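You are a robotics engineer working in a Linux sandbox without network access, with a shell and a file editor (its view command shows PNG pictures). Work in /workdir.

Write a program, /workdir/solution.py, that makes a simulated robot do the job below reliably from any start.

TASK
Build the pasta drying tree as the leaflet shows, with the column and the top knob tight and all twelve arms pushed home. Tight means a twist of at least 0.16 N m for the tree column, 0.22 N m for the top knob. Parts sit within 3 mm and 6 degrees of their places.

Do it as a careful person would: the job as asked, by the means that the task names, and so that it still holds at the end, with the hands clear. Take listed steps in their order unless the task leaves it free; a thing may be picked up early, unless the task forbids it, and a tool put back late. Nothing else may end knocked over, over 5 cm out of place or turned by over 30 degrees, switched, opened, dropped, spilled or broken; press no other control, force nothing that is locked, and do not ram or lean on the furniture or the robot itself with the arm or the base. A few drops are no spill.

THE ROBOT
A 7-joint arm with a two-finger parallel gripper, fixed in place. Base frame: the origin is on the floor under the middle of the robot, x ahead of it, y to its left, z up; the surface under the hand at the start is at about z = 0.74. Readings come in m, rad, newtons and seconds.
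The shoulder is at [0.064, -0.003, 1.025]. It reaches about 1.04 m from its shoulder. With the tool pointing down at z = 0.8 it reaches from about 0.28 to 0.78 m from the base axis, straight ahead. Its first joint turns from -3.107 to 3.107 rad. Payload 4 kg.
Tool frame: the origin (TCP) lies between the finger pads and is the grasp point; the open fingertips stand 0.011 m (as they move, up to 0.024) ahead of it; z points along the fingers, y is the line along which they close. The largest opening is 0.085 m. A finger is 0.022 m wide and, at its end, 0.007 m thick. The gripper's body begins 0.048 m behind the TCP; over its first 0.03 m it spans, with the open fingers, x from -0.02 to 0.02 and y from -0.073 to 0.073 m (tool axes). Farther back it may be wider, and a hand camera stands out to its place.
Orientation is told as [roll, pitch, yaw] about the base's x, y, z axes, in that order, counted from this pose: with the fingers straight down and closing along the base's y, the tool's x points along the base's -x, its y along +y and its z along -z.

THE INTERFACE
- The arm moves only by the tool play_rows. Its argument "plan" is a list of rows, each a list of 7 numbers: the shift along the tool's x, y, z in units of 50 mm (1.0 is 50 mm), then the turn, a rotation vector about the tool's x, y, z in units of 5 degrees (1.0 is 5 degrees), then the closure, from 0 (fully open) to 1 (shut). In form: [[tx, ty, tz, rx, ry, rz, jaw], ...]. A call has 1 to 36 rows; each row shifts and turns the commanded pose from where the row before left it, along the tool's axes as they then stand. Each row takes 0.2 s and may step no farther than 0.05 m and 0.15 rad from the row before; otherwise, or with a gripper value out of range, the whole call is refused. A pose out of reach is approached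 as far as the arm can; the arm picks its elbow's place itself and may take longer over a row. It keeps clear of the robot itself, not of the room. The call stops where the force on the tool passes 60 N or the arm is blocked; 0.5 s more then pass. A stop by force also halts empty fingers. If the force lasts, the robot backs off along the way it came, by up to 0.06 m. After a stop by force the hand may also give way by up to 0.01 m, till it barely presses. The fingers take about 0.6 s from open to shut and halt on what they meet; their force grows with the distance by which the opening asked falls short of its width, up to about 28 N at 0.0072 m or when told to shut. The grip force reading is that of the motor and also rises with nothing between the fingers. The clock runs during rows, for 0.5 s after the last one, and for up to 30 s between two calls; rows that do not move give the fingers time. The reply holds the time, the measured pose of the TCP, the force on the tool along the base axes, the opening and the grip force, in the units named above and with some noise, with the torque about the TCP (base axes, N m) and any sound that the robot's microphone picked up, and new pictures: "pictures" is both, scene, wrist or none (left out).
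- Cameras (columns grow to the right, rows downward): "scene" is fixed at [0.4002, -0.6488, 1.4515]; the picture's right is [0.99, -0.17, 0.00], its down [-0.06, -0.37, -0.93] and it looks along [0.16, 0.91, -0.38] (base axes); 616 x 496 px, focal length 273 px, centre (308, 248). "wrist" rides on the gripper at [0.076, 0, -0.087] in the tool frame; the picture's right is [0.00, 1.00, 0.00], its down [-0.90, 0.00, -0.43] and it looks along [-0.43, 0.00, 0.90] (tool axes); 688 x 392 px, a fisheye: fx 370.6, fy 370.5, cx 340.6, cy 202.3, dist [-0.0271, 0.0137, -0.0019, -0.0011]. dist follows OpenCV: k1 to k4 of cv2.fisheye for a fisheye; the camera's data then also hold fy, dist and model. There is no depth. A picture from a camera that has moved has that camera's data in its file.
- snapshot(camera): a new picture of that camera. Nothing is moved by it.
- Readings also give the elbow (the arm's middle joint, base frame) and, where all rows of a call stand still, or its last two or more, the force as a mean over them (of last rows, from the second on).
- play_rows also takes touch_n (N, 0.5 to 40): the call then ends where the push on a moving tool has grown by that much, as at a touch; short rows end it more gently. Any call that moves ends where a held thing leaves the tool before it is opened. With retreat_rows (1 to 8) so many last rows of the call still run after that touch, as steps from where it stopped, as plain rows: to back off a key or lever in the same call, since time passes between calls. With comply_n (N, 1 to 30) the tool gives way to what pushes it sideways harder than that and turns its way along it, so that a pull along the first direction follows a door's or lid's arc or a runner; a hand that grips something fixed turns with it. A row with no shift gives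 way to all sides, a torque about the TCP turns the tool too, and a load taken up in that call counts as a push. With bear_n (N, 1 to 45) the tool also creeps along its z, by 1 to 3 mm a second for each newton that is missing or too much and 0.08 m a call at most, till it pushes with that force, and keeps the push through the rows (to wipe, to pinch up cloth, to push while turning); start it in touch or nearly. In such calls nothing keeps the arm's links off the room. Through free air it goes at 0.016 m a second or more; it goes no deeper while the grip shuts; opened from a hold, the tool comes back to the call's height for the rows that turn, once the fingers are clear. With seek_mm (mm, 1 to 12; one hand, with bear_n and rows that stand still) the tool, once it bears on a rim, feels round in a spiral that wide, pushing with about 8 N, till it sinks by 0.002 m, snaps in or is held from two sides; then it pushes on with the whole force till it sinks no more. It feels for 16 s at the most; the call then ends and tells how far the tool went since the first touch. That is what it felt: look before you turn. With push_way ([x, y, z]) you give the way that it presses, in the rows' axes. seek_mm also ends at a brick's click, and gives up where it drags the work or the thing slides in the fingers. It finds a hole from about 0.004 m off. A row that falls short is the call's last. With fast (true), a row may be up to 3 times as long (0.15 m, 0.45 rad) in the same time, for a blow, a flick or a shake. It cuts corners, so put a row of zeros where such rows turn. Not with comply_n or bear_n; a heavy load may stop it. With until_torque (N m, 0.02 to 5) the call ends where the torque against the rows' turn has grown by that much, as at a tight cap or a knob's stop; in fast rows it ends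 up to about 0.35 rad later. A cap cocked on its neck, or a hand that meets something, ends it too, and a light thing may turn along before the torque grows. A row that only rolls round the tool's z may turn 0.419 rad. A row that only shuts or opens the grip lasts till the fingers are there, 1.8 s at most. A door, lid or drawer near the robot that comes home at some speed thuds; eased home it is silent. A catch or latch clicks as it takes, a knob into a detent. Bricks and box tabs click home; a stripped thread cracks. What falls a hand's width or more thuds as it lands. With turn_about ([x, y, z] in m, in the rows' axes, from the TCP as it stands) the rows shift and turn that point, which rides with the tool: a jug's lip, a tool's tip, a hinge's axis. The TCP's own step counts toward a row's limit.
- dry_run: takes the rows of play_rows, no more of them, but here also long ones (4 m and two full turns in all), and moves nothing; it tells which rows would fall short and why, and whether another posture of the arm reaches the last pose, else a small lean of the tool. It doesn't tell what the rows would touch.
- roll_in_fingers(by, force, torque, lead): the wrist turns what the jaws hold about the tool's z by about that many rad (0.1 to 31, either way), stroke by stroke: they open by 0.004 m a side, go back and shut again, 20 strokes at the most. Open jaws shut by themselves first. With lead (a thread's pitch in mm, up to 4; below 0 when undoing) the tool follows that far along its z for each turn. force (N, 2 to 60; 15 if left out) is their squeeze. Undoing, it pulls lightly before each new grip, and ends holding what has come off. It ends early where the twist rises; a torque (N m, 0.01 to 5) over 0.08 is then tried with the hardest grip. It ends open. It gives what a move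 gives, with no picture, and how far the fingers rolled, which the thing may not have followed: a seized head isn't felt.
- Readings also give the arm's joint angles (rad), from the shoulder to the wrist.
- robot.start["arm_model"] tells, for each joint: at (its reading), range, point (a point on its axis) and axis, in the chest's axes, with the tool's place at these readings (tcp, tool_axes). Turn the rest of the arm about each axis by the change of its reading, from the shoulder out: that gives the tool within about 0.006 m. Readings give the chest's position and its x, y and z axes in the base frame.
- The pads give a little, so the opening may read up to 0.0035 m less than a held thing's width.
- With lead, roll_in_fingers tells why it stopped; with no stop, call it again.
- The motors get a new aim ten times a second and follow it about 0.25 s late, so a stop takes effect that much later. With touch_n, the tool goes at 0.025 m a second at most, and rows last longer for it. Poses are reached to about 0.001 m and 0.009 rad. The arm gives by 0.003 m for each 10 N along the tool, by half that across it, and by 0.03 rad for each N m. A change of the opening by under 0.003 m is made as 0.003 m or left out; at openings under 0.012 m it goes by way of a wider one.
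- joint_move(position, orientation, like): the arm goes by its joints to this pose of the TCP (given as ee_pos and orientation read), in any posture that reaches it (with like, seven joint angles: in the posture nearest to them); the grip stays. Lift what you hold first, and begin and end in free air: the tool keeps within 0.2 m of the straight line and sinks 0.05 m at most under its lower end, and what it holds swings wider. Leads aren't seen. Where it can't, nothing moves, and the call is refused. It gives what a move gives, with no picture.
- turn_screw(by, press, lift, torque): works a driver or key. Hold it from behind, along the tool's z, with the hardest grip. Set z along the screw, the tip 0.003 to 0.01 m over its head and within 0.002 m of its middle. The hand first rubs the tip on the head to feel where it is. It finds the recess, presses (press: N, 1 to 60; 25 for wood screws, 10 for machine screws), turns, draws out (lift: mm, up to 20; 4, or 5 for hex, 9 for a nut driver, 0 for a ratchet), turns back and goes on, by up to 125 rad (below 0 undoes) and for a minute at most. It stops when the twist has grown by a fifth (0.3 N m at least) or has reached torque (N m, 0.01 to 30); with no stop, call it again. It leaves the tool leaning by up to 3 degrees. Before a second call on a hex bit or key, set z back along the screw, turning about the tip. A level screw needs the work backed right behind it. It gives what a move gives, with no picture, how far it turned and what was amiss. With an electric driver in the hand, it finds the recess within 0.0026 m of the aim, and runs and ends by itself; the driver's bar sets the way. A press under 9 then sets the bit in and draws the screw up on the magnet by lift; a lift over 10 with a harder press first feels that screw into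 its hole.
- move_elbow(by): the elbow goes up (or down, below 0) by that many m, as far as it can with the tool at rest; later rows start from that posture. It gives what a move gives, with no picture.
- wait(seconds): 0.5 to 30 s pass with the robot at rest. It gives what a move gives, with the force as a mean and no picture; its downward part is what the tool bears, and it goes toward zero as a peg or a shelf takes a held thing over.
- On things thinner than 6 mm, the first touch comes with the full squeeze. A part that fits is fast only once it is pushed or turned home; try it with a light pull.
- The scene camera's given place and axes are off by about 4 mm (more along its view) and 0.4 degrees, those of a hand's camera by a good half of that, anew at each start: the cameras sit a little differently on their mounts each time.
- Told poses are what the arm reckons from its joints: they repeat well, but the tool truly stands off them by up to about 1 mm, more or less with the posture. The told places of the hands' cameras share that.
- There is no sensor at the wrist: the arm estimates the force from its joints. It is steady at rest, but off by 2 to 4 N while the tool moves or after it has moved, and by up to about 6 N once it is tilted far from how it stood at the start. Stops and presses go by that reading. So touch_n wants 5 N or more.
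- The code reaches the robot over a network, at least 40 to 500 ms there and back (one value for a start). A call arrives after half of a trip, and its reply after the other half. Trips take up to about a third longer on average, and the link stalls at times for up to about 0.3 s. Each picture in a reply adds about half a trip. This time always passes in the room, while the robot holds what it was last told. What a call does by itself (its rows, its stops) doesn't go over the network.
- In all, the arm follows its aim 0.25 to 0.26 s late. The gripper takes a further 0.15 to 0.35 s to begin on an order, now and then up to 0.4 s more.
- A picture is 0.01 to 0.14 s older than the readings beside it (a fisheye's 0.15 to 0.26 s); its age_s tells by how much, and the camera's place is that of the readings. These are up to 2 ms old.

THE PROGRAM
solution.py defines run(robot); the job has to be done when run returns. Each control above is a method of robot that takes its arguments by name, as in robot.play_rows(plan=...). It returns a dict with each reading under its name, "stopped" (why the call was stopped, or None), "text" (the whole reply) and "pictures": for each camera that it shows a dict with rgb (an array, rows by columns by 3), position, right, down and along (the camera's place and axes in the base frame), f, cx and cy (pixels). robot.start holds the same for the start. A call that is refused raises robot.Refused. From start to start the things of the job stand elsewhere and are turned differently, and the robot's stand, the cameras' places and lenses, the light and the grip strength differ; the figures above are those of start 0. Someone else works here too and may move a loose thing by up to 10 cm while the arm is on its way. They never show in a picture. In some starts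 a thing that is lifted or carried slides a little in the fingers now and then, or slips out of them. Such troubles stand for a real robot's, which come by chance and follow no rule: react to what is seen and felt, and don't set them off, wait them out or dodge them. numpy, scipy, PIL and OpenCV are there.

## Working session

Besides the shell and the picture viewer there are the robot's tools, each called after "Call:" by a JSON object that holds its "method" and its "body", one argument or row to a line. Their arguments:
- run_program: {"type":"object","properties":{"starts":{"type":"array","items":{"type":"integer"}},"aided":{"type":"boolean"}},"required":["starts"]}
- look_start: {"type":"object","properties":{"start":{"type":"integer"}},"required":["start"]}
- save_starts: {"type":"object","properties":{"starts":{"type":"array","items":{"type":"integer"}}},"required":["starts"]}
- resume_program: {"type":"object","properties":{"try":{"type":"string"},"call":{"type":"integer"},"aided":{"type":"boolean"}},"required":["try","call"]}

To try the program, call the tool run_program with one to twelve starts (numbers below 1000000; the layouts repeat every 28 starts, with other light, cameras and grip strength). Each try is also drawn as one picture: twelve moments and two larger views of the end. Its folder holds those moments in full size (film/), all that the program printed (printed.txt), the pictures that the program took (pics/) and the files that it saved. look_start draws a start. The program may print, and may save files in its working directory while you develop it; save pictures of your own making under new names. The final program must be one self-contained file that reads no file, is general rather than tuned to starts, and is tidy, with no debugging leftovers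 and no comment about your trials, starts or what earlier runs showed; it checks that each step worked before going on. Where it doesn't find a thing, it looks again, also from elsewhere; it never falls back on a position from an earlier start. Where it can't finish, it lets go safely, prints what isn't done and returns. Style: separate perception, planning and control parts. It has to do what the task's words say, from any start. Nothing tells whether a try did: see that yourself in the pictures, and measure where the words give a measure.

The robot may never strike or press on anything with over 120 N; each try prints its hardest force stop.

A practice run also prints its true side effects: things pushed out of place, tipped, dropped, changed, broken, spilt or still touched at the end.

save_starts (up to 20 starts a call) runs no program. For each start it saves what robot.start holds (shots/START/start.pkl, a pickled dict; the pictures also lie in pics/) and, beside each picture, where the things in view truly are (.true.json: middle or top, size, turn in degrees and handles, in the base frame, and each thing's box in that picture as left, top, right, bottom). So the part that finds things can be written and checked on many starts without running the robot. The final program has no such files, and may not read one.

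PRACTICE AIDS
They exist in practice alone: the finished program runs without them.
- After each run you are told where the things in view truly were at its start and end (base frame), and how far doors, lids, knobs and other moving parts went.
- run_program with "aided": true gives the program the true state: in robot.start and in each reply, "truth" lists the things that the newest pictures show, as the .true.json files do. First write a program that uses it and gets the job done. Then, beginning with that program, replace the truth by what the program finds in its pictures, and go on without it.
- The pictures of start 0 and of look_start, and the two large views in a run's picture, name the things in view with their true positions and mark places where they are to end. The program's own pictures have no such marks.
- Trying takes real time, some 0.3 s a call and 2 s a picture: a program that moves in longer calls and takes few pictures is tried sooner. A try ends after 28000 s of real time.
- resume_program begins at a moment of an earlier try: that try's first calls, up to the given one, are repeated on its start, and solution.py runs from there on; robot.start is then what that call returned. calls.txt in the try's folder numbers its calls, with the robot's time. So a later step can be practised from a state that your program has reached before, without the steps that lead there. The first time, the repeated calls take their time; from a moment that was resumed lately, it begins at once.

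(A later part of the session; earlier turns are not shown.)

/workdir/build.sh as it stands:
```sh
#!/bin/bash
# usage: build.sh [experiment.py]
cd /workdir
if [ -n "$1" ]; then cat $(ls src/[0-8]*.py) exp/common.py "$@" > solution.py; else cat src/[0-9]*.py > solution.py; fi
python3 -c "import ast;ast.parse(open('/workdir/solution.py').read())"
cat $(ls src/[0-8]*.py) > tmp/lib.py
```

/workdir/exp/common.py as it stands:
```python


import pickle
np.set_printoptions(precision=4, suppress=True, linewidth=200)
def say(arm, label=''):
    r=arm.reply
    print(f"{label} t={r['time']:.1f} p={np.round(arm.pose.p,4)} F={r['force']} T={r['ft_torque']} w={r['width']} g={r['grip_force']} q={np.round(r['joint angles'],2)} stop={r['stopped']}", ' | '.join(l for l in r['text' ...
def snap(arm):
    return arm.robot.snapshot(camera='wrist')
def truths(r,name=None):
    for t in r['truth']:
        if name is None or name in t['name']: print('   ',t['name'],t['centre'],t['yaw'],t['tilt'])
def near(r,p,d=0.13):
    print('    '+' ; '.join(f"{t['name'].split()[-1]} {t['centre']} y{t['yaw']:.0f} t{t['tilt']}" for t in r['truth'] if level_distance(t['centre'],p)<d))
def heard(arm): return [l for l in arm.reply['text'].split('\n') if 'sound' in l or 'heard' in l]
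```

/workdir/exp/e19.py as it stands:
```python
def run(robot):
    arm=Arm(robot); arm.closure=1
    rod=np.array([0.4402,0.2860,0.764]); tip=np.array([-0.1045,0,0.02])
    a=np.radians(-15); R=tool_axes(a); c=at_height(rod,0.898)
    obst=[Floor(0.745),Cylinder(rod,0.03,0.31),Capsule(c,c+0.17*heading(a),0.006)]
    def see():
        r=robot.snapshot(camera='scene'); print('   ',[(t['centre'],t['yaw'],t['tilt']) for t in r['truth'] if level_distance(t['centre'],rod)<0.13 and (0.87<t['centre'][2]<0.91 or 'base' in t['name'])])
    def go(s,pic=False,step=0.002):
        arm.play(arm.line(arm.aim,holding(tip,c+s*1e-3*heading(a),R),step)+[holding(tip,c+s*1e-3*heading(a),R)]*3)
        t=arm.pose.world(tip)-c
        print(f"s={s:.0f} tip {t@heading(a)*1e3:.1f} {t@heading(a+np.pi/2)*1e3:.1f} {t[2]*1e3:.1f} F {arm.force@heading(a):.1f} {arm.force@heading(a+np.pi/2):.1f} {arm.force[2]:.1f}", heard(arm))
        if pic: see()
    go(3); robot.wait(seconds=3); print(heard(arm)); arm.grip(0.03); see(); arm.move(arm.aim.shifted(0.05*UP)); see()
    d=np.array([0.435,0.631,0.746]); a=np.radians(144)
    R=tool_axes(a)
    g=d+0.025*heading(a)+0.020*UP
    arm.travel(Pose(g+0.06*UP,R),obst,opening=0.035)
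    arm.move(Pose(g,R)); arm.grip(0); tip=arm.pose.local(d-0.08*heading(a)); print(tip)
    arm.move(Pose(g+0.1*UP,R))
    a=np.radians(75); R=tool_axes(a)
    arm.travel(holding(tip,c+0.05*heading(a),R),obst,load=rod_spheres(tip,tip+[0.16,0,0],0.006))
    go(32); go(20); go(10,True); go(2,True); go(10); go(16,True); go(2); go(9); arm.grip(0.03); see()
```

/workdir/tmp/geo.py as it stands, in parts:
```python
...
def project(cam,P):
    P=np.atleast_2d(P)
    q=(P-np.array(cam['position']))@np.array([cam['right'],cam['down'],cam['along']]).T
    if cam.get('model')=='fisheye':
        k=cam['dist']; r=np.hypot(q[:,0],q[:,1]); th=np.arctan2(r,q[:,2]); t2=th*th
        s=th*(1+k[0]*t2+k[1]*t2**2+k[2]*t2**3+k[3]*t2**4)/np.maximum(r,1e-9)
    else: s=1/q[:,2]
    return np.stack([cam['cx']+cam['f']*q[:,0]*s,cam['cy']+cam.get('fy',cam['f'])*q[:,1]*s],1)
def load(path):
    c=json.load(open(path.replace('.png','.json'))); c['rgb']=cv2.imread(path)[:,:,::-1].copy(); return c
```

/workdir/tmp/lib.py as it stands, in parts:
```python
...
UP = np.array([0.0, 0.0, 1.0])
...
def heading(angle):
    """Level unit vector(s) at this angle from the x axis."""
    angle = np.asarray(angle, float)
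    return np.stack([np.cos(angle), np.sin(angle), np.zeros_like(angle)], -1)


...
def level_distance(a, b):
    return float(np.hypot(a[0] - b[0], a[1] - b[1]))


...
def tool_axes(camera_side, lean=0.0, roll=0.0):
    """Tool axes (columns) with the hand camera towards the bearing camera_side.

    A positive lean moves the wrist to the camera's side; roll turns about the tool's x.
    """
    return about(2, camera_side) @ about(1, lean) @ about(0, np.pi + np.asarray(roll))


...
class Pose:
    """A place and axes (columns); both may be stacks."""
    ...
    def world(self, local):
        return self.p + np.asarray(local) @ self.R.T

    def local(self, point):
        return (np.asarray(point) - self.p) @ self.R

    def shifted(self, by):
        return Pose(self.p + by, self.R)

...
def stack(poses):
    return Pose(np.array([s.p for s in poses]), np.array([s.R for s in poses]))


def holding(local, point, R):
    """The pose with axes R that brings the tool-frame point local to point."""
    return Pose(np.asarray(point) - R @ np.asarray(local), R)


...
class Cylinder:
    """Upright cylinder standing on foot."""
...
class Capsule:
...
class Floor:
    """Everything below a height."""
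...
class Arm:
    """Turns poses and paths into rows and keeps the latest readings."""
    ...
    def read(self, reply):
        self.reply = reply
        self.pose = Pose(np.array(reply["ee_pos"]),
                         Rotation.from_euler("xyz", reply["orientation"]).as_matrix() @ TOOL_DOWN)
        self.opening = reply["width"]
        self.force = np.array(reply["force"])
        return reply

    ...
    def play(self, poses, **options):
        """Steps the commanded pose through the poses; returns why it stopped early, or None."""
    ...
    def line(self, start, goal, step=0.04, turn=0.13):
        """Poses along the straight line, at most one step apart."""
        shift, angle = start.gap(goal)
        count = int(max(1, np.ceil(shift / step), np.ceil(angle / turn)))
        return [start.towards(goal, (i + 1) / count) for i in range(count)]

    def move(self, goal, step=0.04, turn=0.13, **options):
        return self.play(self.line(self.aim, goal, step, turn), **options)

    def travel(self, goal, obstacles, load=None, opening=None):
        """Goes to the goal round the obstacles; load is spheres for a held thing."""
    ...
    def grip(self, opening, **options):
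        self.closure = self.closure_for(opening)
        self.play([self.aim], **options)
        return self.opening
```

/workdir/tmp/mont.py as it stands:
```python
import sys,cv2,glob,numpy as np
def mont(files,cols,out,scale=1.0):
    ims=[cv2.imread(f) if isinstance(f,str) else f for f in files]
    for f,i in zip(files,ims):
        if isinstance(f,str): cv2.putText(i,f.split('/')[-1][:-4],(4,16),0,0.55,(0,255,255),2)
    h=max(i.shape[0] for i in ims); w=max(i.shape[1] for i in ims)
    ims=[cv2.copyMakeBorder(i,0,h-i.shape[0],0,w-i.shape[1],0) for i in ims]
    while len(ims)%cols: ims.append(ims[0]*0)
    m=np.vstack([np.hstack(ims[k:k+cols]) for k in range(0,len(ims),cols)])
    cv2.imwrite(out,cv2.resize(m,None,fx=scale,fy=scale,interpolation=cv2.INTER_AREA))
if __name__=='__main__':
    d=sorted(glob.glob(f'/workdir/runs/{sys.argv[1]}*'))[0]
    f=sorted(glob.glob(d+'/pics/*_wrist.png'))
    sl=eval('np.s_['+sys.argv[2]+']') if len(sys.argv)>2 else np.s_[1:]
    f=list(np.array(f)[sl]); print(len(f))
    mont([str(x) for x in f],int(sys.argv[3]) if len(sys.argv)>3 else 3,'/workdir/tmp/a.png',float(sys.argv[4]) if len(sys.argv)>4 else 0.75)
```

Call:
{"method": "resume_program", "body": {
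  "try": "031_start0",
  "call": 302,
  "aided": true
}}

```text
start 0: the program crashed; ended at 824 s after 6 calls; force stops 0; side effects: none; picture: runs/032_start0/film.png
truly, at the start (base frame, m): marble base middle [0.437, 0.291, 0.759], turned -39.0 degrees; arm hub middle [0.112, 0.498, 0.754], turned 165.0 degrees; tree spacer middle [0.328, 0.202, 0.75], turned -157.0 degrees; drying arm middle [0.196, 0.773, 0.746], turned 34.0 degrees; drying arm middle [0.04, 0.619, 0.746], turned 134.0 degrees; drying arm middle [0.247, 0.595, 0.762], turned 52.0 degrees; drying arm middle [0.364, 0.478, 0.746], turned -126.0 degrees; arm hub middle [0.081, 0.689, 0.754], turned 69.0 degrees; tree spacer middle [0.805, -0.027, 0.75], turned 43.0 degrees; drying arm middle [0.435, 0.631, 0.746], turned 144.0 degrees; drying arm middle [0.349, 0.516, 0.762], turned 52.0 degrees; drying arm middle [0.59, 0.312, 0.746], turned -111.0 degrees; drying arm middle [0.792, 0.03, 0.746], turned 48.0 degrees; arm hub middle [0.243, 0.311, 0.754], turned -175.0 degrees; tree spacer middle [0.596, -0.042, 0.75], turned 105.0 degrees; drying arm middle [0.698, 0.174, 0.762], turned 46.0 degrees
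truly, at the end (base frame, m): marble base middle [0.44, 0.286, 0.759], turned -45.0 degrees; arm hub middle [0.44, 0.286, 0.946], turned 129.0 degrees; tree spacer middle [0.44, 0.286, 0.922], turned -145.0 degrees; drying arm middle [0.196, 0.773, 0.746], turned 34.0 degrees; drying arm middle [0.04, 0.619, 0.746], turned 134.0 degrees; drying arm middle [0.247, 0.595, 0.762], turned 52.0 degrees; drying arm middle [0.364, 0.478, 0.746], turned -126.0 degrees; arm hub middle [0.44, 0.286, 0.994], turned 67.0 degrees; tree spacer middle [0.44, 0.285, 1.018], turned 104.0 degrees; drying arm middle [0.435, 0.631, 0.746], turned 144.0 degrees; drying arm middle [0.349, 0.516, 0.762], turned 52.0 degrees; drying arm middle [0.526, 0.262, 0.893], turned 165.0 degrees; drying arm middle [0.792, 0.03, 0.746], turned 48.0 degrees; arm hub middle [0.44, 0.285, 0.898], turned 165.0 degrees; tree spacer middle [0.44, 0.285, 0.97], turned 146.0 degrees; drying arm middle [0.698, 0.174, 0.762], turned 46.0 degrees
s=3 tip 7.9 0.3 0.3 F 9.6 1.1 -1.5 []
[]
    [([0.44, 0.286, 0.759], -45.0, 0), ([0.526, 0.262, 0.893], 165.0, 135), ([0.44, 0.285, 0.898], 165.0, 0)]
    [([0.44, 0.286, 0.759], -45.0, 0), ([0.526, 0.262, 0.893], 165.0, 135), ([0.44, 0.285, 0.898], 165.0, 0)]
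Traceback (most recent call last):
  File "solution.py", line 490, in run
    arm.travel(Pose(g+0.06*UP,R),obst,opening=0.035)
    ~~~~~~~~~~^^^^^^^^^^^^^^^^^^^^^^^^^^^^^^^^^^^^^^
  File "solution.py", line 415, in travel
    raise Trouble("a pose is out of reach")
<run_path>.Trouble: a pose is out of reach
```

```bash
cd /workdir && sed -i 's/^    go(3); robot.wait.*$/    arm.closure=arm.closure_for(0.03)/; s/d=np.array(\[0.435,0.631,0.746\]); a=np.radians(144)/d=np.array([0.581,0.037,0.746]); a=np.radians(35)/; s/rod=np.array(\[0.4402,0.2860/rod=np.array([0.4402,0.2854/' exp/e19.py && ./build.sh exp/e19.py; tail -1 runs/032*/calls.txt
```

```text
308 823.9 s snapshot
```

Call:
{"method": "resume_program", "body": {
  "try": "032_start0",
  "call": 308,
  "aided": true
}}

```text
start 0: the program ran to its end; ended at 858 s after 18 calls; force stops 0; side effects: none; picture: runs/033_start0/film.png
truly, at the start (base frame, m): marble base middle [0.437, 0.291, 0.759], turned -39.0 degrees; arm hub middle [0.112, 0.498, 0.754], turned 165.0 degrees; tree spacer middle [0.328, 0.202, 0.75], turned -157.0 degrees; drying arm middle [0.196, 0.773, 0.746], turned 34.0 degrees; drying arm middle [0.04, 0.619, 0.746], turned 134.0 degrees; drying arm middle [0.247, 0.595, 0.762], turned 52.0 degrees; drying arm middle [0.364, 0.478, 0.746], turned -126.0 degrees; arm hub middle [0.081, 0.689, 0.754], turned 69.0 degrees; tree spacer middle [0.805, -0.027, 0.75], turned 43.0 degrees; drying arm middle [0.435, 0.631, 0.746], turned 144.0 degrees; drying arm middle [0.349, 0.516, 0.762], turned 52.0 degrees; drying arm middle [0.59, 0.312, 0.746], turned -111.0 degrees; drying arm middle [0.792, 0.03, 0.746], turned 48.0 degrees; arm hub middle [0.243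, 0.311, 0.754], turned -175.0 degrees; tree spacer middle [0.596, -0.042, 0.75], turned 105.0 degrees; drying arm middle [0.698, 0.174, 0.762], turned 46.0 degrees
truly, at the end (base frame, m): marble base middle [0.44, 0.286, 0.759], turned -45.0 degrees; arm hub middle [0.439, 0.286, 0.946], turned 130.0 degrees; tree spacer middle [0.439, 0.286, 0.922], turned -144.0 degrees; drying arm middle [0.196, 0.773, 0.746], turned 34.0 degrees; drying arm middle [0.04, 0.619, 0.746], turned 134.0 degrees; drying arm middle [0.247, 0.595, 0.762], turned 52.0 degrees; drying arm middle [0.364, 0.478, 0.746], turned -126.0 degrees; arm hub middle [0.44, 0.286, 0.994], turned 68.0 degrees; tree spacer middle [0.44, 0.286, 1.018], turned 104.0 degrees; drying arm middle [0.435, 0.631, 0.746], turned 144.0 degrees; drying arm middle [0.349, 0.516, 0.762], turned 52.0 degrees; drying arm middle [0.526, 0.262, 0.893], turned 165.0 degrees; drying arm middle [0.792, 0.03, 0.746], turned 48.0 degrees; arm hub middle [0.44, 0.285, 0.898], turned 165.0 degrees; drying arm middle [0.698, 0.174, 0.762], turned 46.0 degrees; drying arm middle [0.728, 0.145, 0.762], turned 46.0 degrees
[-0.1047 -0.0001  0.0201]
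s=32 tip 32.0 -0.2 -0.6 F 1.2 0.0 -0.6 []
s=20 tip 19.6 -0.5 -0.8 F 1.4 -1.7 2.4 []
s=10 tip 10.4 -0.3 -1.2 F 3.8 -1.7 0.8 []
    [([0.44, 0.286, 0.759], -45.0, 0), ([0.527, 0.262, 0.893], 165.0, 135), ([0.44, 0.285, 0.898], 165.0, 0), ([0.463, 0.373, 0.898], 75.0, 1)]
s=2 tip 7.0 -0.1 -0.1 F 11.8 -0.9 1.0 []
    [([0.44, 0.286, 0.76], -45.0, 1), ([0.526, 0.26, 0.894], 165.0, 136), ([0.439, 0.284, 0.899], 165.0, 1), ([0.462, 0.37, 0.899], 75.0, 1)]
s=10 tip 10.3 -0.0 -0.8 F 0.0 -1.6 2.2 []
s=16 tip 16.4 -0.2 -0.9 F -0.7 -2.1 -0.6 []
    [([0.44, 0.286, 0.759], -45.0, 0), ([0.526, 0.262, 0.893], 165.0, 135), ([0.44, 0.285, 0.898], 165.0, 0), ([0.464, 0.378, 0.898], 75.0, 1)]
s=2 tip 7.2 -0.1 0.1 F 8.3 -2.4 1.1 []
s=9 tip 9.2 -0.1 -0.5 F 1.0 -1.5 0.8 []
    [([0.44, 0.286, 0.759], -45.0, 0), ([0.526, 0.262, 0.893], 165.0, 135), ([0.44, 0.285, 0.898], 165.0, 0), ([0.463, 0.372, 0.895], 75.0, 3)]
```

```bash
cd /workdir && cat > exp/e20.py <<'EOF'
def run(robot):
    arm=Arm(robot)
    obst=[Floor(0.745),Cylinder(np.array([0.538,0.464,0.74]),0.02,0.28)]
    hub=np.array([0.243,0.311,0.754]); side=np.radians(185)
    R=tool_axes(side,0.785); g=Pose(hub+0.014*UP+0.0*heading(side),R)
    arm.travel(g.shifted(0.06*UP),obst,opening=0.085); arm.move(g); arm.grip(0); local=arm.pose.local(hub)
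    arm.move(g.shifted(0.08*UP))
    side=np.radians(-40); R=tool_axes(side,-0.786); c=np.array([0.40,0.10,0.768])
    arm.travel(holding(local,c+0.05*UP,R),obst)
    arm.move(holding(local,c+0.003*UP,R)); arm.move(holding(local,c-0.003*UP,R),step=0.002,touch_n=5); arm.grip(0.085); arm.move(arm.aim.shifted(0.08*UP))
    r=robot.snapshot(camera='scene'); near(r,c,0.04); snap(arm)
    c=np.array([t['centre'] for t in r['truth'] if level_distance(t['centre'],c)<0.04][0])
    d=np.array([0.59,0.312,0.746]); a=np.radians(69); R=tool_axes(a)
    g=d+0.0*heading(a)+0.020*UP
    arm.travel(Pose(g+0.06*UP,R),obst,opening=0.035)
    arm.move(Pose(g,R)); arm.grip(0); tip=arm.pose.local(d-0.08*heading(a)); print(tip)
    arm.move(Pose(g+0.1*UP,R))
    R=tool_axes(np.radians(105),-np.pi/2)
    arm.travel(holding(tip,c+0.06*UP,R),obst); snap(arm)
    def go(s,off,step=0.002):
        p=holding(tip,c+s*1e-3*UP+off,R)
        arm.play(arm.line(arm.aim,p,step)+[p]*3)
        t=arm.pose.world(tip)-c
        print(f"s={s:.0f} tip {t*1e3} F {arm.force}", heard(arm)); return t[2]
    for d in [(0,0),(0,2),(2,0),(-2,0),(0,-2),(2,2),(-2,-2),(2,-2),(-2,2)]:
        off=np.array([*d,0])*1e-3
        go(33,off,0.01)
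        if go(22,off)<0.024: break
        go(33,off,0.01)
    for s in (12,8,4,0,-4,-8,-12): go(s,off); near(robot.snapshot(camera='scene'),c,0.04)
    go(30,off); near(robot.snapshot(camera='scene'),c,0.04)
EOF
./build.sh exp/e20.py
```

```text
(no output)
```

Call:
{"method": "run_program", "body": {
  "starts": [0],
  "aided": true
}}

```text
start 0: the program ran to its end; ended at 63 s after 35 calls; force stops 0; side effects: sk arm6 is still touched; picture: runs/034_start0/film.png
truly, at the start (base frame, m): marble base middle [0.437, 0.291, 0.759], turned -39.0 degrees; arm hub middle [0.112, 0.498, 0.754], turned 165.0 degrees; tree spacer middle [0.328, 0.202, 0.75], turned -157.0 degrees; drying arm middle [0.196, 0.773, 0.746], turned 34.0 degrees; drying arm middle [0.04, 0.619, 0.746], turned 134.0 degrees; drying arm middle [0.247, 0.595, 0.762], turned 52.0 degrees; drying arm middle [0.364, 0.478, 0.746], turned -126.0 degrees; arm hub middle [0.081, 0.689, 0.754], turned 69.0 degrees; tree spacer middle [0.805, -0.027, 0.75], turned 43.0 degrees; drying arm middle [0.435, 0.631, 0.746], turned 144.0 degrees; drying arm middle [0.349, 0.516, 0.762], turned 52.0 degrees; drying arm middle [0.59, 0.312, 0.746], turned -111.0 degrees; drying arm middle [0.792, 0.03, 0.746], turned 48.0 degrees; arm hub middle [0.243, 0.311, 0.754], turned -175.0 degrees; tree spacer middle [0.596, -0.042, 0.75], turned 105.0 degrees; drying arm middle [0.698, 0.174, 0.762], turned 46.0 degrees
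truly, at the end (base frame, m): marble base middle [0.437, 0.291, 0.759], turned -39.0 degrees; arm hub middle [0.112, 0.498, 0.754], turned 165.0 degrees; tree spacer middle [0.328, 0.202, 0.75], turned -157.0 degrees; drying arm middle [0.196, 0.773, 0.746], turned 34.0 degrees; drying arm middle [0.04, 0.619, 0.746], turned 134.0 degrees; drying arm middle [0.247, 0.595, 0.762], turned 52.0 degrees; drying arm middle [0.364, 0.478, 0.746], turned -126.0 degrees; arm hub middle [0.081, 0.689, 0.754], turned 69.0 degrees; tree spacer middle [0.805, -0.027, 0.75], turned 43.0 degrees; drying arm middle [0.435, 0.631, 0.746], turned 144.0 degrees; drying arm middle [0.349, 0.516, 0.762], turned 52.0 degrees; drying arm middle [0.402, 0.098, 0.879], turned -32.0 degrees; drying arm middle [0.792, 0.03, 0.746], turned 48.0 degrees; arm hub middle [0.375, 0.101, 0.768], turned -119.0 degrees; tree spacer middle [0.596, -0.042, 0.75], turned 105.0 degrees; drying arm middle [0.698, 0.174, 0.762], turned 46.0 degrees
    hub [0.402, 0.099, 0.768] y50 t90
[-0.0796 -0.0001  0.0199]
s=33 tip [-0.258  -0.6506 32.6942] F [0.9 0.4 2.5] []
s=22 tip [-0.0877 -0.4937 22.1336] F [-0.2  0.7  1. ] []
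s=12 tip [-0.4058 -0.5985 11.8336] F [0.4 1.  2.9] []
    arm [0.402, 0.098, 0.861] y-32 t90 ; hub [0.375, 0.101, 0.768] y-119 t90
s=8 tip [-0.3058 -0.6985  7.9336] F [0.  0.3 1.6] []
    arm [0.402, 0.098, 0.857] y-32 t90 ; hub [0.375, 0.101, 0.768] y-119 t90
s=4 tip [-0.1863 -0.8931  3.5336] F [ 0.6 -0.5  2.6] []
    arm [0.402, 0.098, 0.853] y-34 t90 ; hub [0.375, 0.101, 0.768] y-119 t90
s=0 tip [-0.1863 -0.9931 -0.4664] F [1.3 0.7 3.5] []
    arm [0.402, 0.098, 0.849] y-34 t90 ; hub [0.375, 0.101, 0.768] y-119 t90
s=-4 tip [-0.3867 -0.9933 -3.8664] F [0.3 0.7 2.5] []
    arm [0.402, 0.098, 0.845] y-32 t90 ; hub [0.375, 0.101, 0.768] y-119 t90
s=-8 tip [ 0.1333 -0.5878 -7.7663] F [ 1.5 -0.5  2.2] []
    arm [0.402, 0.098, 0.841] y-31 t90 ; hub [0.375, 0.101, 0.768] y-119 t90
s=-12 tip [  0.1358  -0.7869 -11.5663] F [-1.  -0.1  3. ] []
    arm [0.402, 0.098, 0.838] y-33 t90 ; hub [0.375, 0.101, 0.768] y-119 t90
s=30 tip [-0.0867 -0.5933 29.9336] F [ 0.1  1.2 -1.2] []
    arm [0.402, 0.098, 0.879] y-32 t90 ; hub [0.375, 0.101, 0.768] y-119 t90
```

```bash
cd /workdir && python3 - <<'EOF'
s=open('exp/e20.py').read()
s=s.replace("arm.grip(0.085); arm.move(arm.aim.shifted(0.08*UP))","arm.grip(0.0585); robot.wait(seconds=4); arm.grip(0.062); robot.wait(seconds=4); arm.move(arm.aim.shifted(0.08*UP),step=0.01)")
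s=s.replace("    def go(s,off","    r=robot.snapshot(camera='scene'); near(r,c,0.04); c=np.array([t['centre'] for t in r['truth'] if 'hub' in t['name'] and level_distance(t['centre'],c)<0.04][0])\n    def go(s,off")
open('exp/e20.py','w').write(s)
EOF
./build.sh exp/e20.py
```

```text
(no output)
```

Call:
{"method": "run_program", "body": {
  "starts": [0],
  "aided": true
}}

```text
start 0: the program crashed; ended at 33 s after 14 calls; force stops 0; side effects: none; picture: runs/035_start0/film.png
truly, at the start (base frame, m): marble base middle [0.437, 0.291, 0.759], turned -39.0 degrees; arm hub middle [0.112, 0.498, 0.754], turned 165.0 degrees; tree spacer middle [0.328, 0.202, 0.75], turned -157.0 degrees; drying arm middle [0.196, 0.773, 0.746], turned 34.0 degrees; drying arm middle [0.04, 0.619, 0.746], turned 134.0 degrees; drying arm middle [0.247, 0.595, 0.762], turned 52.0 degrees; drying arm middle [0.364, 0.478, 0.746], turned -126.0 degrees; arm hub middle [0.081, 0.689, 0.754], turned 69.0 degrees; tree spacer middle [0.805, -0.027, 0.75], turned 43.0 degrees; drying arm middle [0.435, 0.631, 0.746], turned 144.0 degrees; drying arm middle [0.349, 0.516, 0.762], turned 52.0 degrees; drying arm middle [0.59, 0.312, 0.746], turned -111.0 degrees; drying arm middle [0.792, 0.03, 0.746], turned 48.0 degrees; arm hub middle [0.243, 0.311, 0.754], turned -175.0 degrees; tree spacer middle [0.596, -0.042, 0.75], turned 105.0 degrees; drying arm middle [0.698, 0.174, 0.762], turned 46.0 degrees
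truly, at the end (base frame, m): marble base middle [0.437, 0.291, 0.759], turned -39.0 degrees; arm hub middle [0.112, 0.498, 0.754], turned 165.0 degrees; tree spacer middle [0.328, 0.202, 0.75], turned -157.0 degrees; drying arm middle [0.04, 0.619, 0.746], turned 134.0 degrees; arm hub middle [0.081, 0.689, 0.754], turned 69.0 degrees; tree spacer middle [0.805, -0.027, 0.75], turned 43.0 degrees; drying arm middle [0.435, 0.631, 0.746], turned 144.0 degrees; drying arm middle [0.349, 0.516, 0.762], turned 52.0 degrees; drying arm middle [0.59, 0.312, 0.746], turned -111.0 degrees; drying arm middle [0.792, 0.03, 0.746], turned 48.0 degrees; arm hub middle [0.243, 0.291, 0.754], turned -176.0 degrees; tree spacer middle [0.596, -0.042, 0.75], turned 105.0 degrees; drying arm middle [0.698, 0.174, 0.762], turned 46.0 degrees; drying arm middle [0.728, 0.145, 0.762], turned 46.0 degrees; drying arm middle [0.581, 0.037, 0.746], turned 35.0 degrees; drying arm middle [0.79, 0.084, 0.762], turned 46.0 degrees
    
Traceback (most recent call last):
  File "solution.py", line 485, in run
    c=np.array([t['centre'] for t in r['truth'] if level_distance(t['centre'],c)<0.04][0])
               ~~~~~~~~~~~~~~~~~~~~~~~~~~~~~~~~~~~~~~~~~~~~~~~~~~~~~~~~~~~~~~~~~~~~~~~^^^
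IndexError: list index out of range
```

View /workdir/runs/035_start0/film.png

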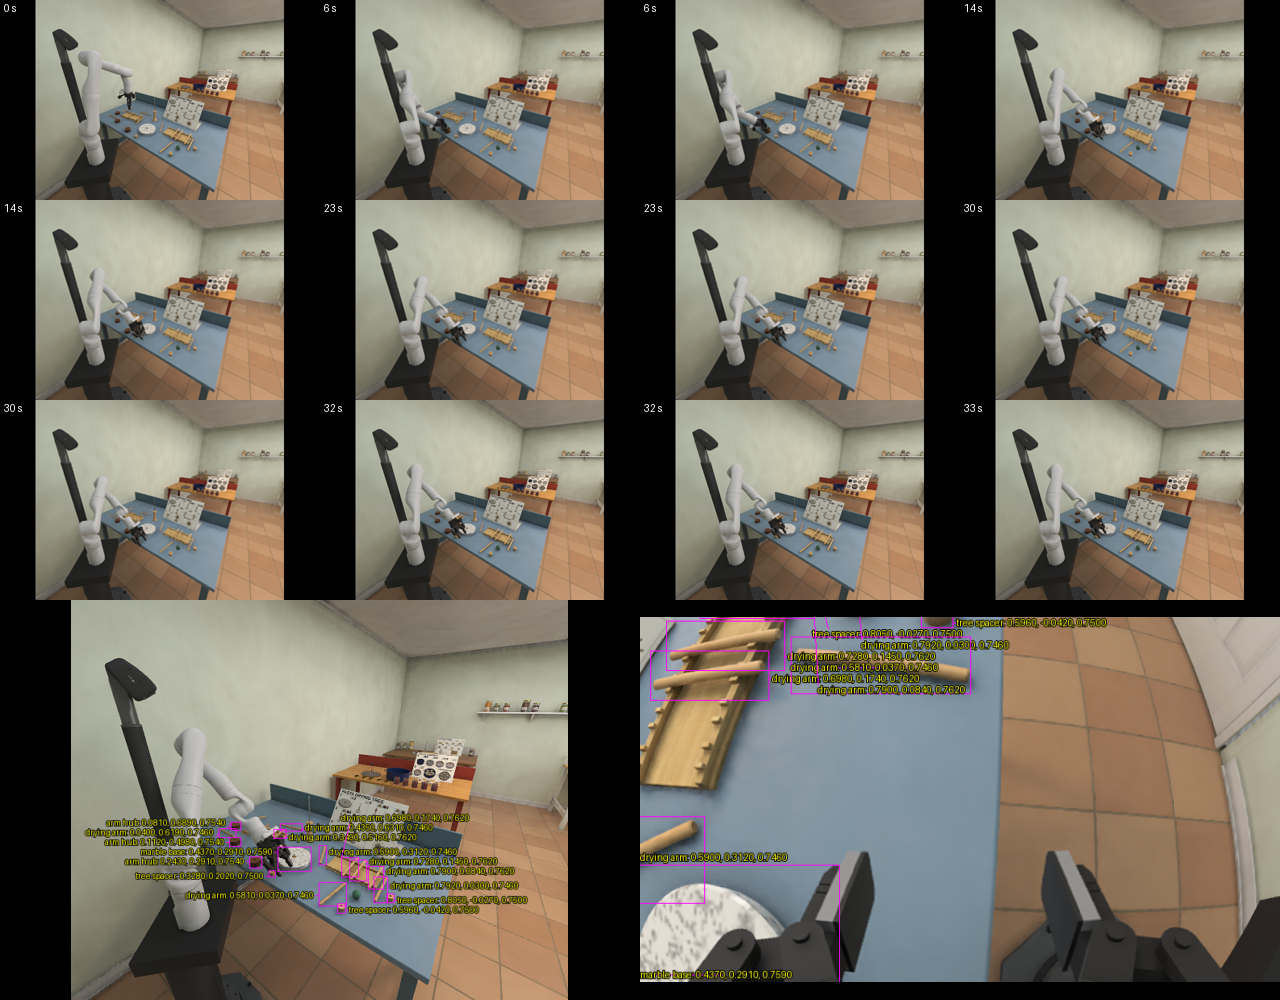

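```bash
cd /workdir && cat runs/035*/calls.txt | tr '\n' ';'; echo; cat runs/034*/calls.txt | head -14| tr '\n' ';'; ls runs/035*/film
```

```text
1 3.1 s play_rows;2 4.2 s play_rows;3 6.3 s play_rows;4 7.5 s play_rows;5 14.3 s play_rows;6 15.5 s play_rows;7 17.1 s play_rows;8 18.5 s play_rows;9 23.3 s wait;10 24.8 s play_rows;11 29.6 s wait;12 31.9 s play_rows;13 32.1 s snapshot;14 32.6 s snapshot;
1 3.1 s play_rows;2 4.4 s play_rows;3 6.3 s play_rows;4 7.5 s play_rows;5 14.5 s play_rows;6 15.7 s play_rows;7 17.6 s play_rows;8 18.9 s play_rows;9 20.1 s play_rows;10 20.4 s snapshot;11 20.8 s snapshot;12 25.7 s play_rows;13 26.9 s play_rows;14 28.2 s play_rows;00_0s.png
01_6s.png
02_6s.png
03_14s.png
04_14s.png
05_23s.png
06_23s.png
07_30s.png
08_30s.png
09_32s.png
10_32s.png
11_33s.png
```

Call:
{"method": "run_program", "body": {
  "starts": [0],
  "aided": true
}}

```text
start 0: the program crashed; ended at 49 s after 21 calls; force stops 0; side effects: sk hub2 on the floor; sk arm6 is still touched; picture: runs/036_start0/film.png
truly, at the start (base frame, m): marble base middle [0.437, 0.291, 0.759], turned -39.0 degrees; arm hub middle [0.112, 0.498, 0.754], turned 165.0 degrees; tree spacer middle [0.328, 0.202, 0.75], turned -157.0 degrees; drying arm middle [0.196, 0.773, 0.746], turned 34.0 degrees; drying arm middle [0.04, 0.619, 0.746], turned 134.0 degrees; drying arm middle [0.247, 0.595, 0.762], turned 52.0 degrees; drying arm middle [0.364, 0.478, 0.746], turned -126.0 degrees; arm hub middle [0.081, 0.689, 0.754], turned 69.0 degrees; tree spacer middle [0.805, -0.027, 0.75], turned 43.0 degrees; drying arm middle [0.435, 0.631, 0.746], turned 144.0 degrees; drying arm middle [0.349, 0.516, 0.762], turned 52.0 degrees; drying arm middle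 [0.59, 0.312, 0.746], turned -111.0 degrees; drying arm middle [0.792, 0.03, 0.746], turned 48.0 degrees; arm hub middle [0.243, 0.311, 0.754], turned -175.0 degrees; tree spacer middle [0.596, -0.042, 0.75], turned 105.0 degrees; drying arm middle [0.698, 0.174, 0.762], turned 46.0 degrees
truly, at the end (base frame, m): marble base middle [0.437, 0.291, 0.759], turned -39.0 degrees; arm hub middle [0.112, 0.498, 0.754], turned 165.0 degrees; tree spacer middle [0.328, 0.202, 0.75], turned -157.0 degrees; drying arm middle [0.196, 0.773, 0.746], turned 34.0 degrees; drying arm middle [0.04, 0.619, 0.746], turned 134.0 degrees; drying arm middle [0.247, 0.595, 0.762], turned 52.0 degrees; drying arm middle [0.364, 0.478, 0.746], turned -126.0 degrees; arm hub middle [0.081, 0.689, 0.754], turned 69.0 degrees; tree spacer middle [0.805, -0.027, 0.75], turned 43.0 degrees; drying arm middle [0.435, 0.631, 0.746], turned 144.0 degrees; drying arm middle [0.349, 0.516, 0.762], turned 52.0 degrees; drying arm middle [0.4, 0.099, 0.908], turned 17.0 degrees; drying arm middle [0.792, 0.03, 0.746], turned 48.0 degrees; arm hub middle [1.525, 0.312, 0.029], turned 33.0 degrees; tree spacer middle [0.596, -0.042, 0.75], turned 105.0 degrees; drying arm middle [0.698, 0.174, 0.762], turned 46.0 degrees
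    hub [0.401, 0.1, 0.768] y50 t90
[-0.0805 -0.0001  0.021 ]
    arm [0.4, 0.099, 0.908] y18 t90
Traceback (most recent call last):
  File "solution.py", line 493, in run
    r=robot.snapshot(camera='scene'); near(r,c,0.04); c=np.array([t['centre'] for t in r['truth'] if 'hub' in t['name'] and level_distance(t['centre'],c)<0.04][0])
                                                                 ~~~~~~~~~~~~~~~~~~~~~~~~~~~~~~~~~~~~~~~~~~~~~~~~~~~~~~~~~~~~~~~~~~~~~~~~~~~~~~~~~~~~~~~~~~~~~~^^^
IndexError: list index out of range
```

```bash
cd /workdir && python3 - <<'EOF'
s=open('exp/e20.py').read()
s=s.replace("side=np.radians(-40); R=tool_axes(side,-0.786); c=np.array([0.40,0.10,0.768])","side=np.radians(46); R=tool_axes(side,-0.786); c=np.array([0.713,0.1595,0.7887])")
s=s.replace("arm.grip(0.0585); robot.wait(seconds=4); arm.grip(0.062); robot.wait(seconds=4);","arm.grip(0.066);")
s=s.replace("R=tool_axes(np.radians(105),-np.pi/2)","R=tool_axes(np.radians(80),-np.pi/2)")
s=s.replace("obst=[Floor(0.745),","obst=[Floor(0.745),Capsule(np.array([0.9,0.2,0.9]),np.array([0.7,0.45,0.9]),0.06),")
open('exp/e20.py','w').write(s)
EOF
./build.sh exp/e20.py
```

```text
(no output)
```

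Call:
{"method": "run_program", "body": {
  "starts": [0],
  "aided": true
}}

```text
start 0: the program ran to its end; ended at 62 s after 36 calls; force stops 0; side effects: sk arm6 is still touched; picture: runs/037_start0/film.png
truly, at the start (base frame, m): marble base middle [0.437, 0.291, 0.759], turned -39.0 degrees; arm hub middle [0.112, 0.498, 0.754], turned 165.0 degrees; tree spacer middle [0.328, 0.202, 0.75], turned -157.0 degrees; drying arm middle [0.196, 0.773, 0.746], turned 34.0 degrees; drying arm middle [0.04, 0.619, 0.746], turned 134.0 degrees; drying arm middle [0.247, 0.595, 0.762], turned 52.0 degrees; drying arm middle [0.364, 0.478, 0.746], turned -126.0 degrees; arm hub middle [0.081, 0.689, 0.754], turned 69.0 degrees; tree spacer middle [0.805, -0.027, 0.75], turned 43.0 degrees; drying arm middle [0.435, 0.631, 0.746], turned 144.0 degrees; drying arm middle [0.349, 0.516, 0.762], turned 52.0 degrees; drying arm middle [0.59, 0.312, 0.746], turned -111.0 degrees; drying arm middle [0.792, 0.03, 0.746], turned 48.0 degrees; arm hub middle [0.243, 0.311, 0.754], turned -175.0 degrees; tree spacer middle [0.596, -0.042, 0.75], turned 105.0 degrees; drying arm middle [0.698, 0.174, 0.762], turned 46.0 degrees
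truly, at the end (base frame, m): marble base middle [0.437, 0.291, 0.759], turned -39.0 degrees; arm hub middle [0.112, 0.498, 0.754], turned 165.0 degrees; tree spacer middle [0.328, 0.202, 0.75], turned -157.0 degrees; drying arm middle [0.196, 0.773, 0.746], turned 34.0 degrees; drying arm middle [0.04, 0.619, 0.746], turned 134.0 degrees; drying arm middle [0.247, 0.595, 0.762], turned 52.0 degrees; drying arm middle [0.364, 0.478, 0.746], turned -126.0 degrees; arm hub middle [0.081, 0.689, 0.754], turned 69.0 degrees; tree spacer middle [0.805, -0.027, 0.75], turned 43.0 degrees; drying arm middle [0.435, 0.631, 0.746], turned 144.0 degrees; drying arm middle [0.349, 0.516, 0.762], turned 52.0 degrees; drying arm middle [0.714, 0.158, 0.903], turned 76.0 degrees; drying arm middle [0.792, 0.03, 0.746], turned 48.0 degrees; arm hub middle [0.715, 0.16, 0.787], turned 143.0 degrees; drying arm middle [0.698, 0.175, 0.762], turned 46.0 degrees; drying arm middle [0.581, 0.037, 0.746], turned 35.0 degrees
    hub [0.715, 0.16, 0.788] y139 t90 ; arm [0.698, 0.174, 0.762] y45 t13
[-0.0802 -0.0002  0.0203]
    arm [0.715, 0.16, 0.929] y79 t90 ; hub [0.715, 0.16, 0.788] y139 t90 ; arm [0.698, 0.174, 0.762] y45 t12
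s=33 tip [-0.0394  0.407  33.1093] F [1.3 0.1 1.9] []
s=22 tip [ 0.1752  0.3045 22.8093] F [0.5 0.7 2.3] []
s=12 tip [ 0.2754  0.2669 12.3504] F [0.5 0.8 2.5] []
    arm [0.715, 0.16, 0.881] y78 t90 ; hub [0.715, 0.16, 0.787] y-54 t90 ; arm [0.698, 0.175, 0.762] y45 t9
s=8 tip [0.0988 0.5631 8.8504] F [0.7 0.6 2. ] []
    arm [0.715, 0.16, 0.878] y77 t90 ; hub [0.715, 0.16, 0.787] y-51 t90 ; arm [0.698, 0.175, 0.762] y45 t9
s=4 tip [0.3843 0.9541 7.0544] F [ 1.  -0.4  7.6] []
    arm [0.715, 0.16, 0.876] y77 t90 ; hub [0.715, 0.161, 0.787] y-44 t90 ; arm [0.698, 0.175, 0.762] y46 t13
s=0 tip [1.0931 1.4549 6.5379] F [ 0.6 -0.5 11.5] []
    arm [0.716, 0.16, 0.876] y80 t89 ; hub [0.715, 0.161, 0.787] y-44 t90 ; arm [0.698, 0.175, 0.762] y46 t15
s=-4 tip [2.1683 2.1996 6.5644] F [-0.2 -0.7 15.1] []
    arm [0.717, 0.16, 0.875] y86 t89 ; hub [0.716, 0.162, 0.786] y-43 t90 ; arm [0.698, 0.175, 0.762] y46 t15
s=-8 tip [ 2.1498  0.5786 -6.0304] F [ 3.4 -0.2 18. ] []
    arm [0.716, 0.158, 0.875] y69 t87 ; hub [0.717, 0.163, 0.786] y-46 t90 ; arm [0.698, 0.175, 0.762] y45 t14
s=-12 tip [ 2.435   0.8896 -7.6977] F [ 2.3  1.4 19.4] []
    arm [0.716, 0.158, 0.875] y69 t87 ; hub [0.717, 0.163, 0.786] y-49 t90 ; arm [0.698, 0.175, 0.762] y45 t14
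s=30 tip [-1.5197 -1.178  19.9423] F [ 0.5  1.7 -0.8] []
    arm [0.714, 0.158, 0.903] y76 t88 ; hub [0.715, 0.16, 0.787] y143 t90 ; arm [0.698, 0.175, 0.762] y46 t15
```

```bash
cd /workdir && cat > tmp/mosaic.py <<'EOF'
import sys; sys.path.insert(0,'/workdir/tmp')
from geo import *
from mont import mont
def fmask():
    m=np.ones((392,688),np.uint8)
    cv2.fillPoly(m,[np.array([[15,392],[15,345],[110,335],[150,275],[185,255],[222,260],[222,320],[170,392]]),np.array([[672,392],[672,345],[575,335],[540,275],[505,255],[466,260],[466,320],[520,392]])],0)
    return m
def mosaic(views,z=0.745,res=0.002):
    xs=np.arange(-0.5,1.1,res); ys=np.arange(1.0,-1.0,-res)
    X,Y=np.meshgrid(xs,ys); P=np.stack([X,Y,np.full_like(X,z)],-1).reshape(-1,3)
    best=np.full(X.shape,9.); out=np.zeros(X.shape+(3,),np.uint8)
    for c in views:
        uv=project(c,P).reshape(X.shape+(2,)).astype(np.float32)
        im=cv2.remap(c['rgb'],uv[...,0],uv[...,1],cv2.INTER_LINEAR); ok=cv2.remap(fmask(),uv[...,0],uv[...,1],cv2.INTER_NEAREST)>0
        d=np.hypot(X-c['position'][0],Y-c['position'][1]); ok&=d<np.minimum(best,0.75)
        out[ok]=im[ok]; best[ok]=d[ok]
    for r in (0.3,0.725): cv2.circle(out,(int((0.06+0.5)/res),int(1/res)),int(r/res),(255,0,0),1)
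    return out
if __name__=='__main__':
    ims=[]
    for s in range(1,7):
        d=pickle.load(open(f'/workdir/runs/011_start{s}/survey.pkl','rb'))
        ims.append(mosaic([l['pic'] for l in d['log']])[...,::-1].copy())
    mont(ims,3,'/workdir/tmp/a.png',0.8)
EOF
python3 tmp/mosaic.py
```

```text
(no output)
```

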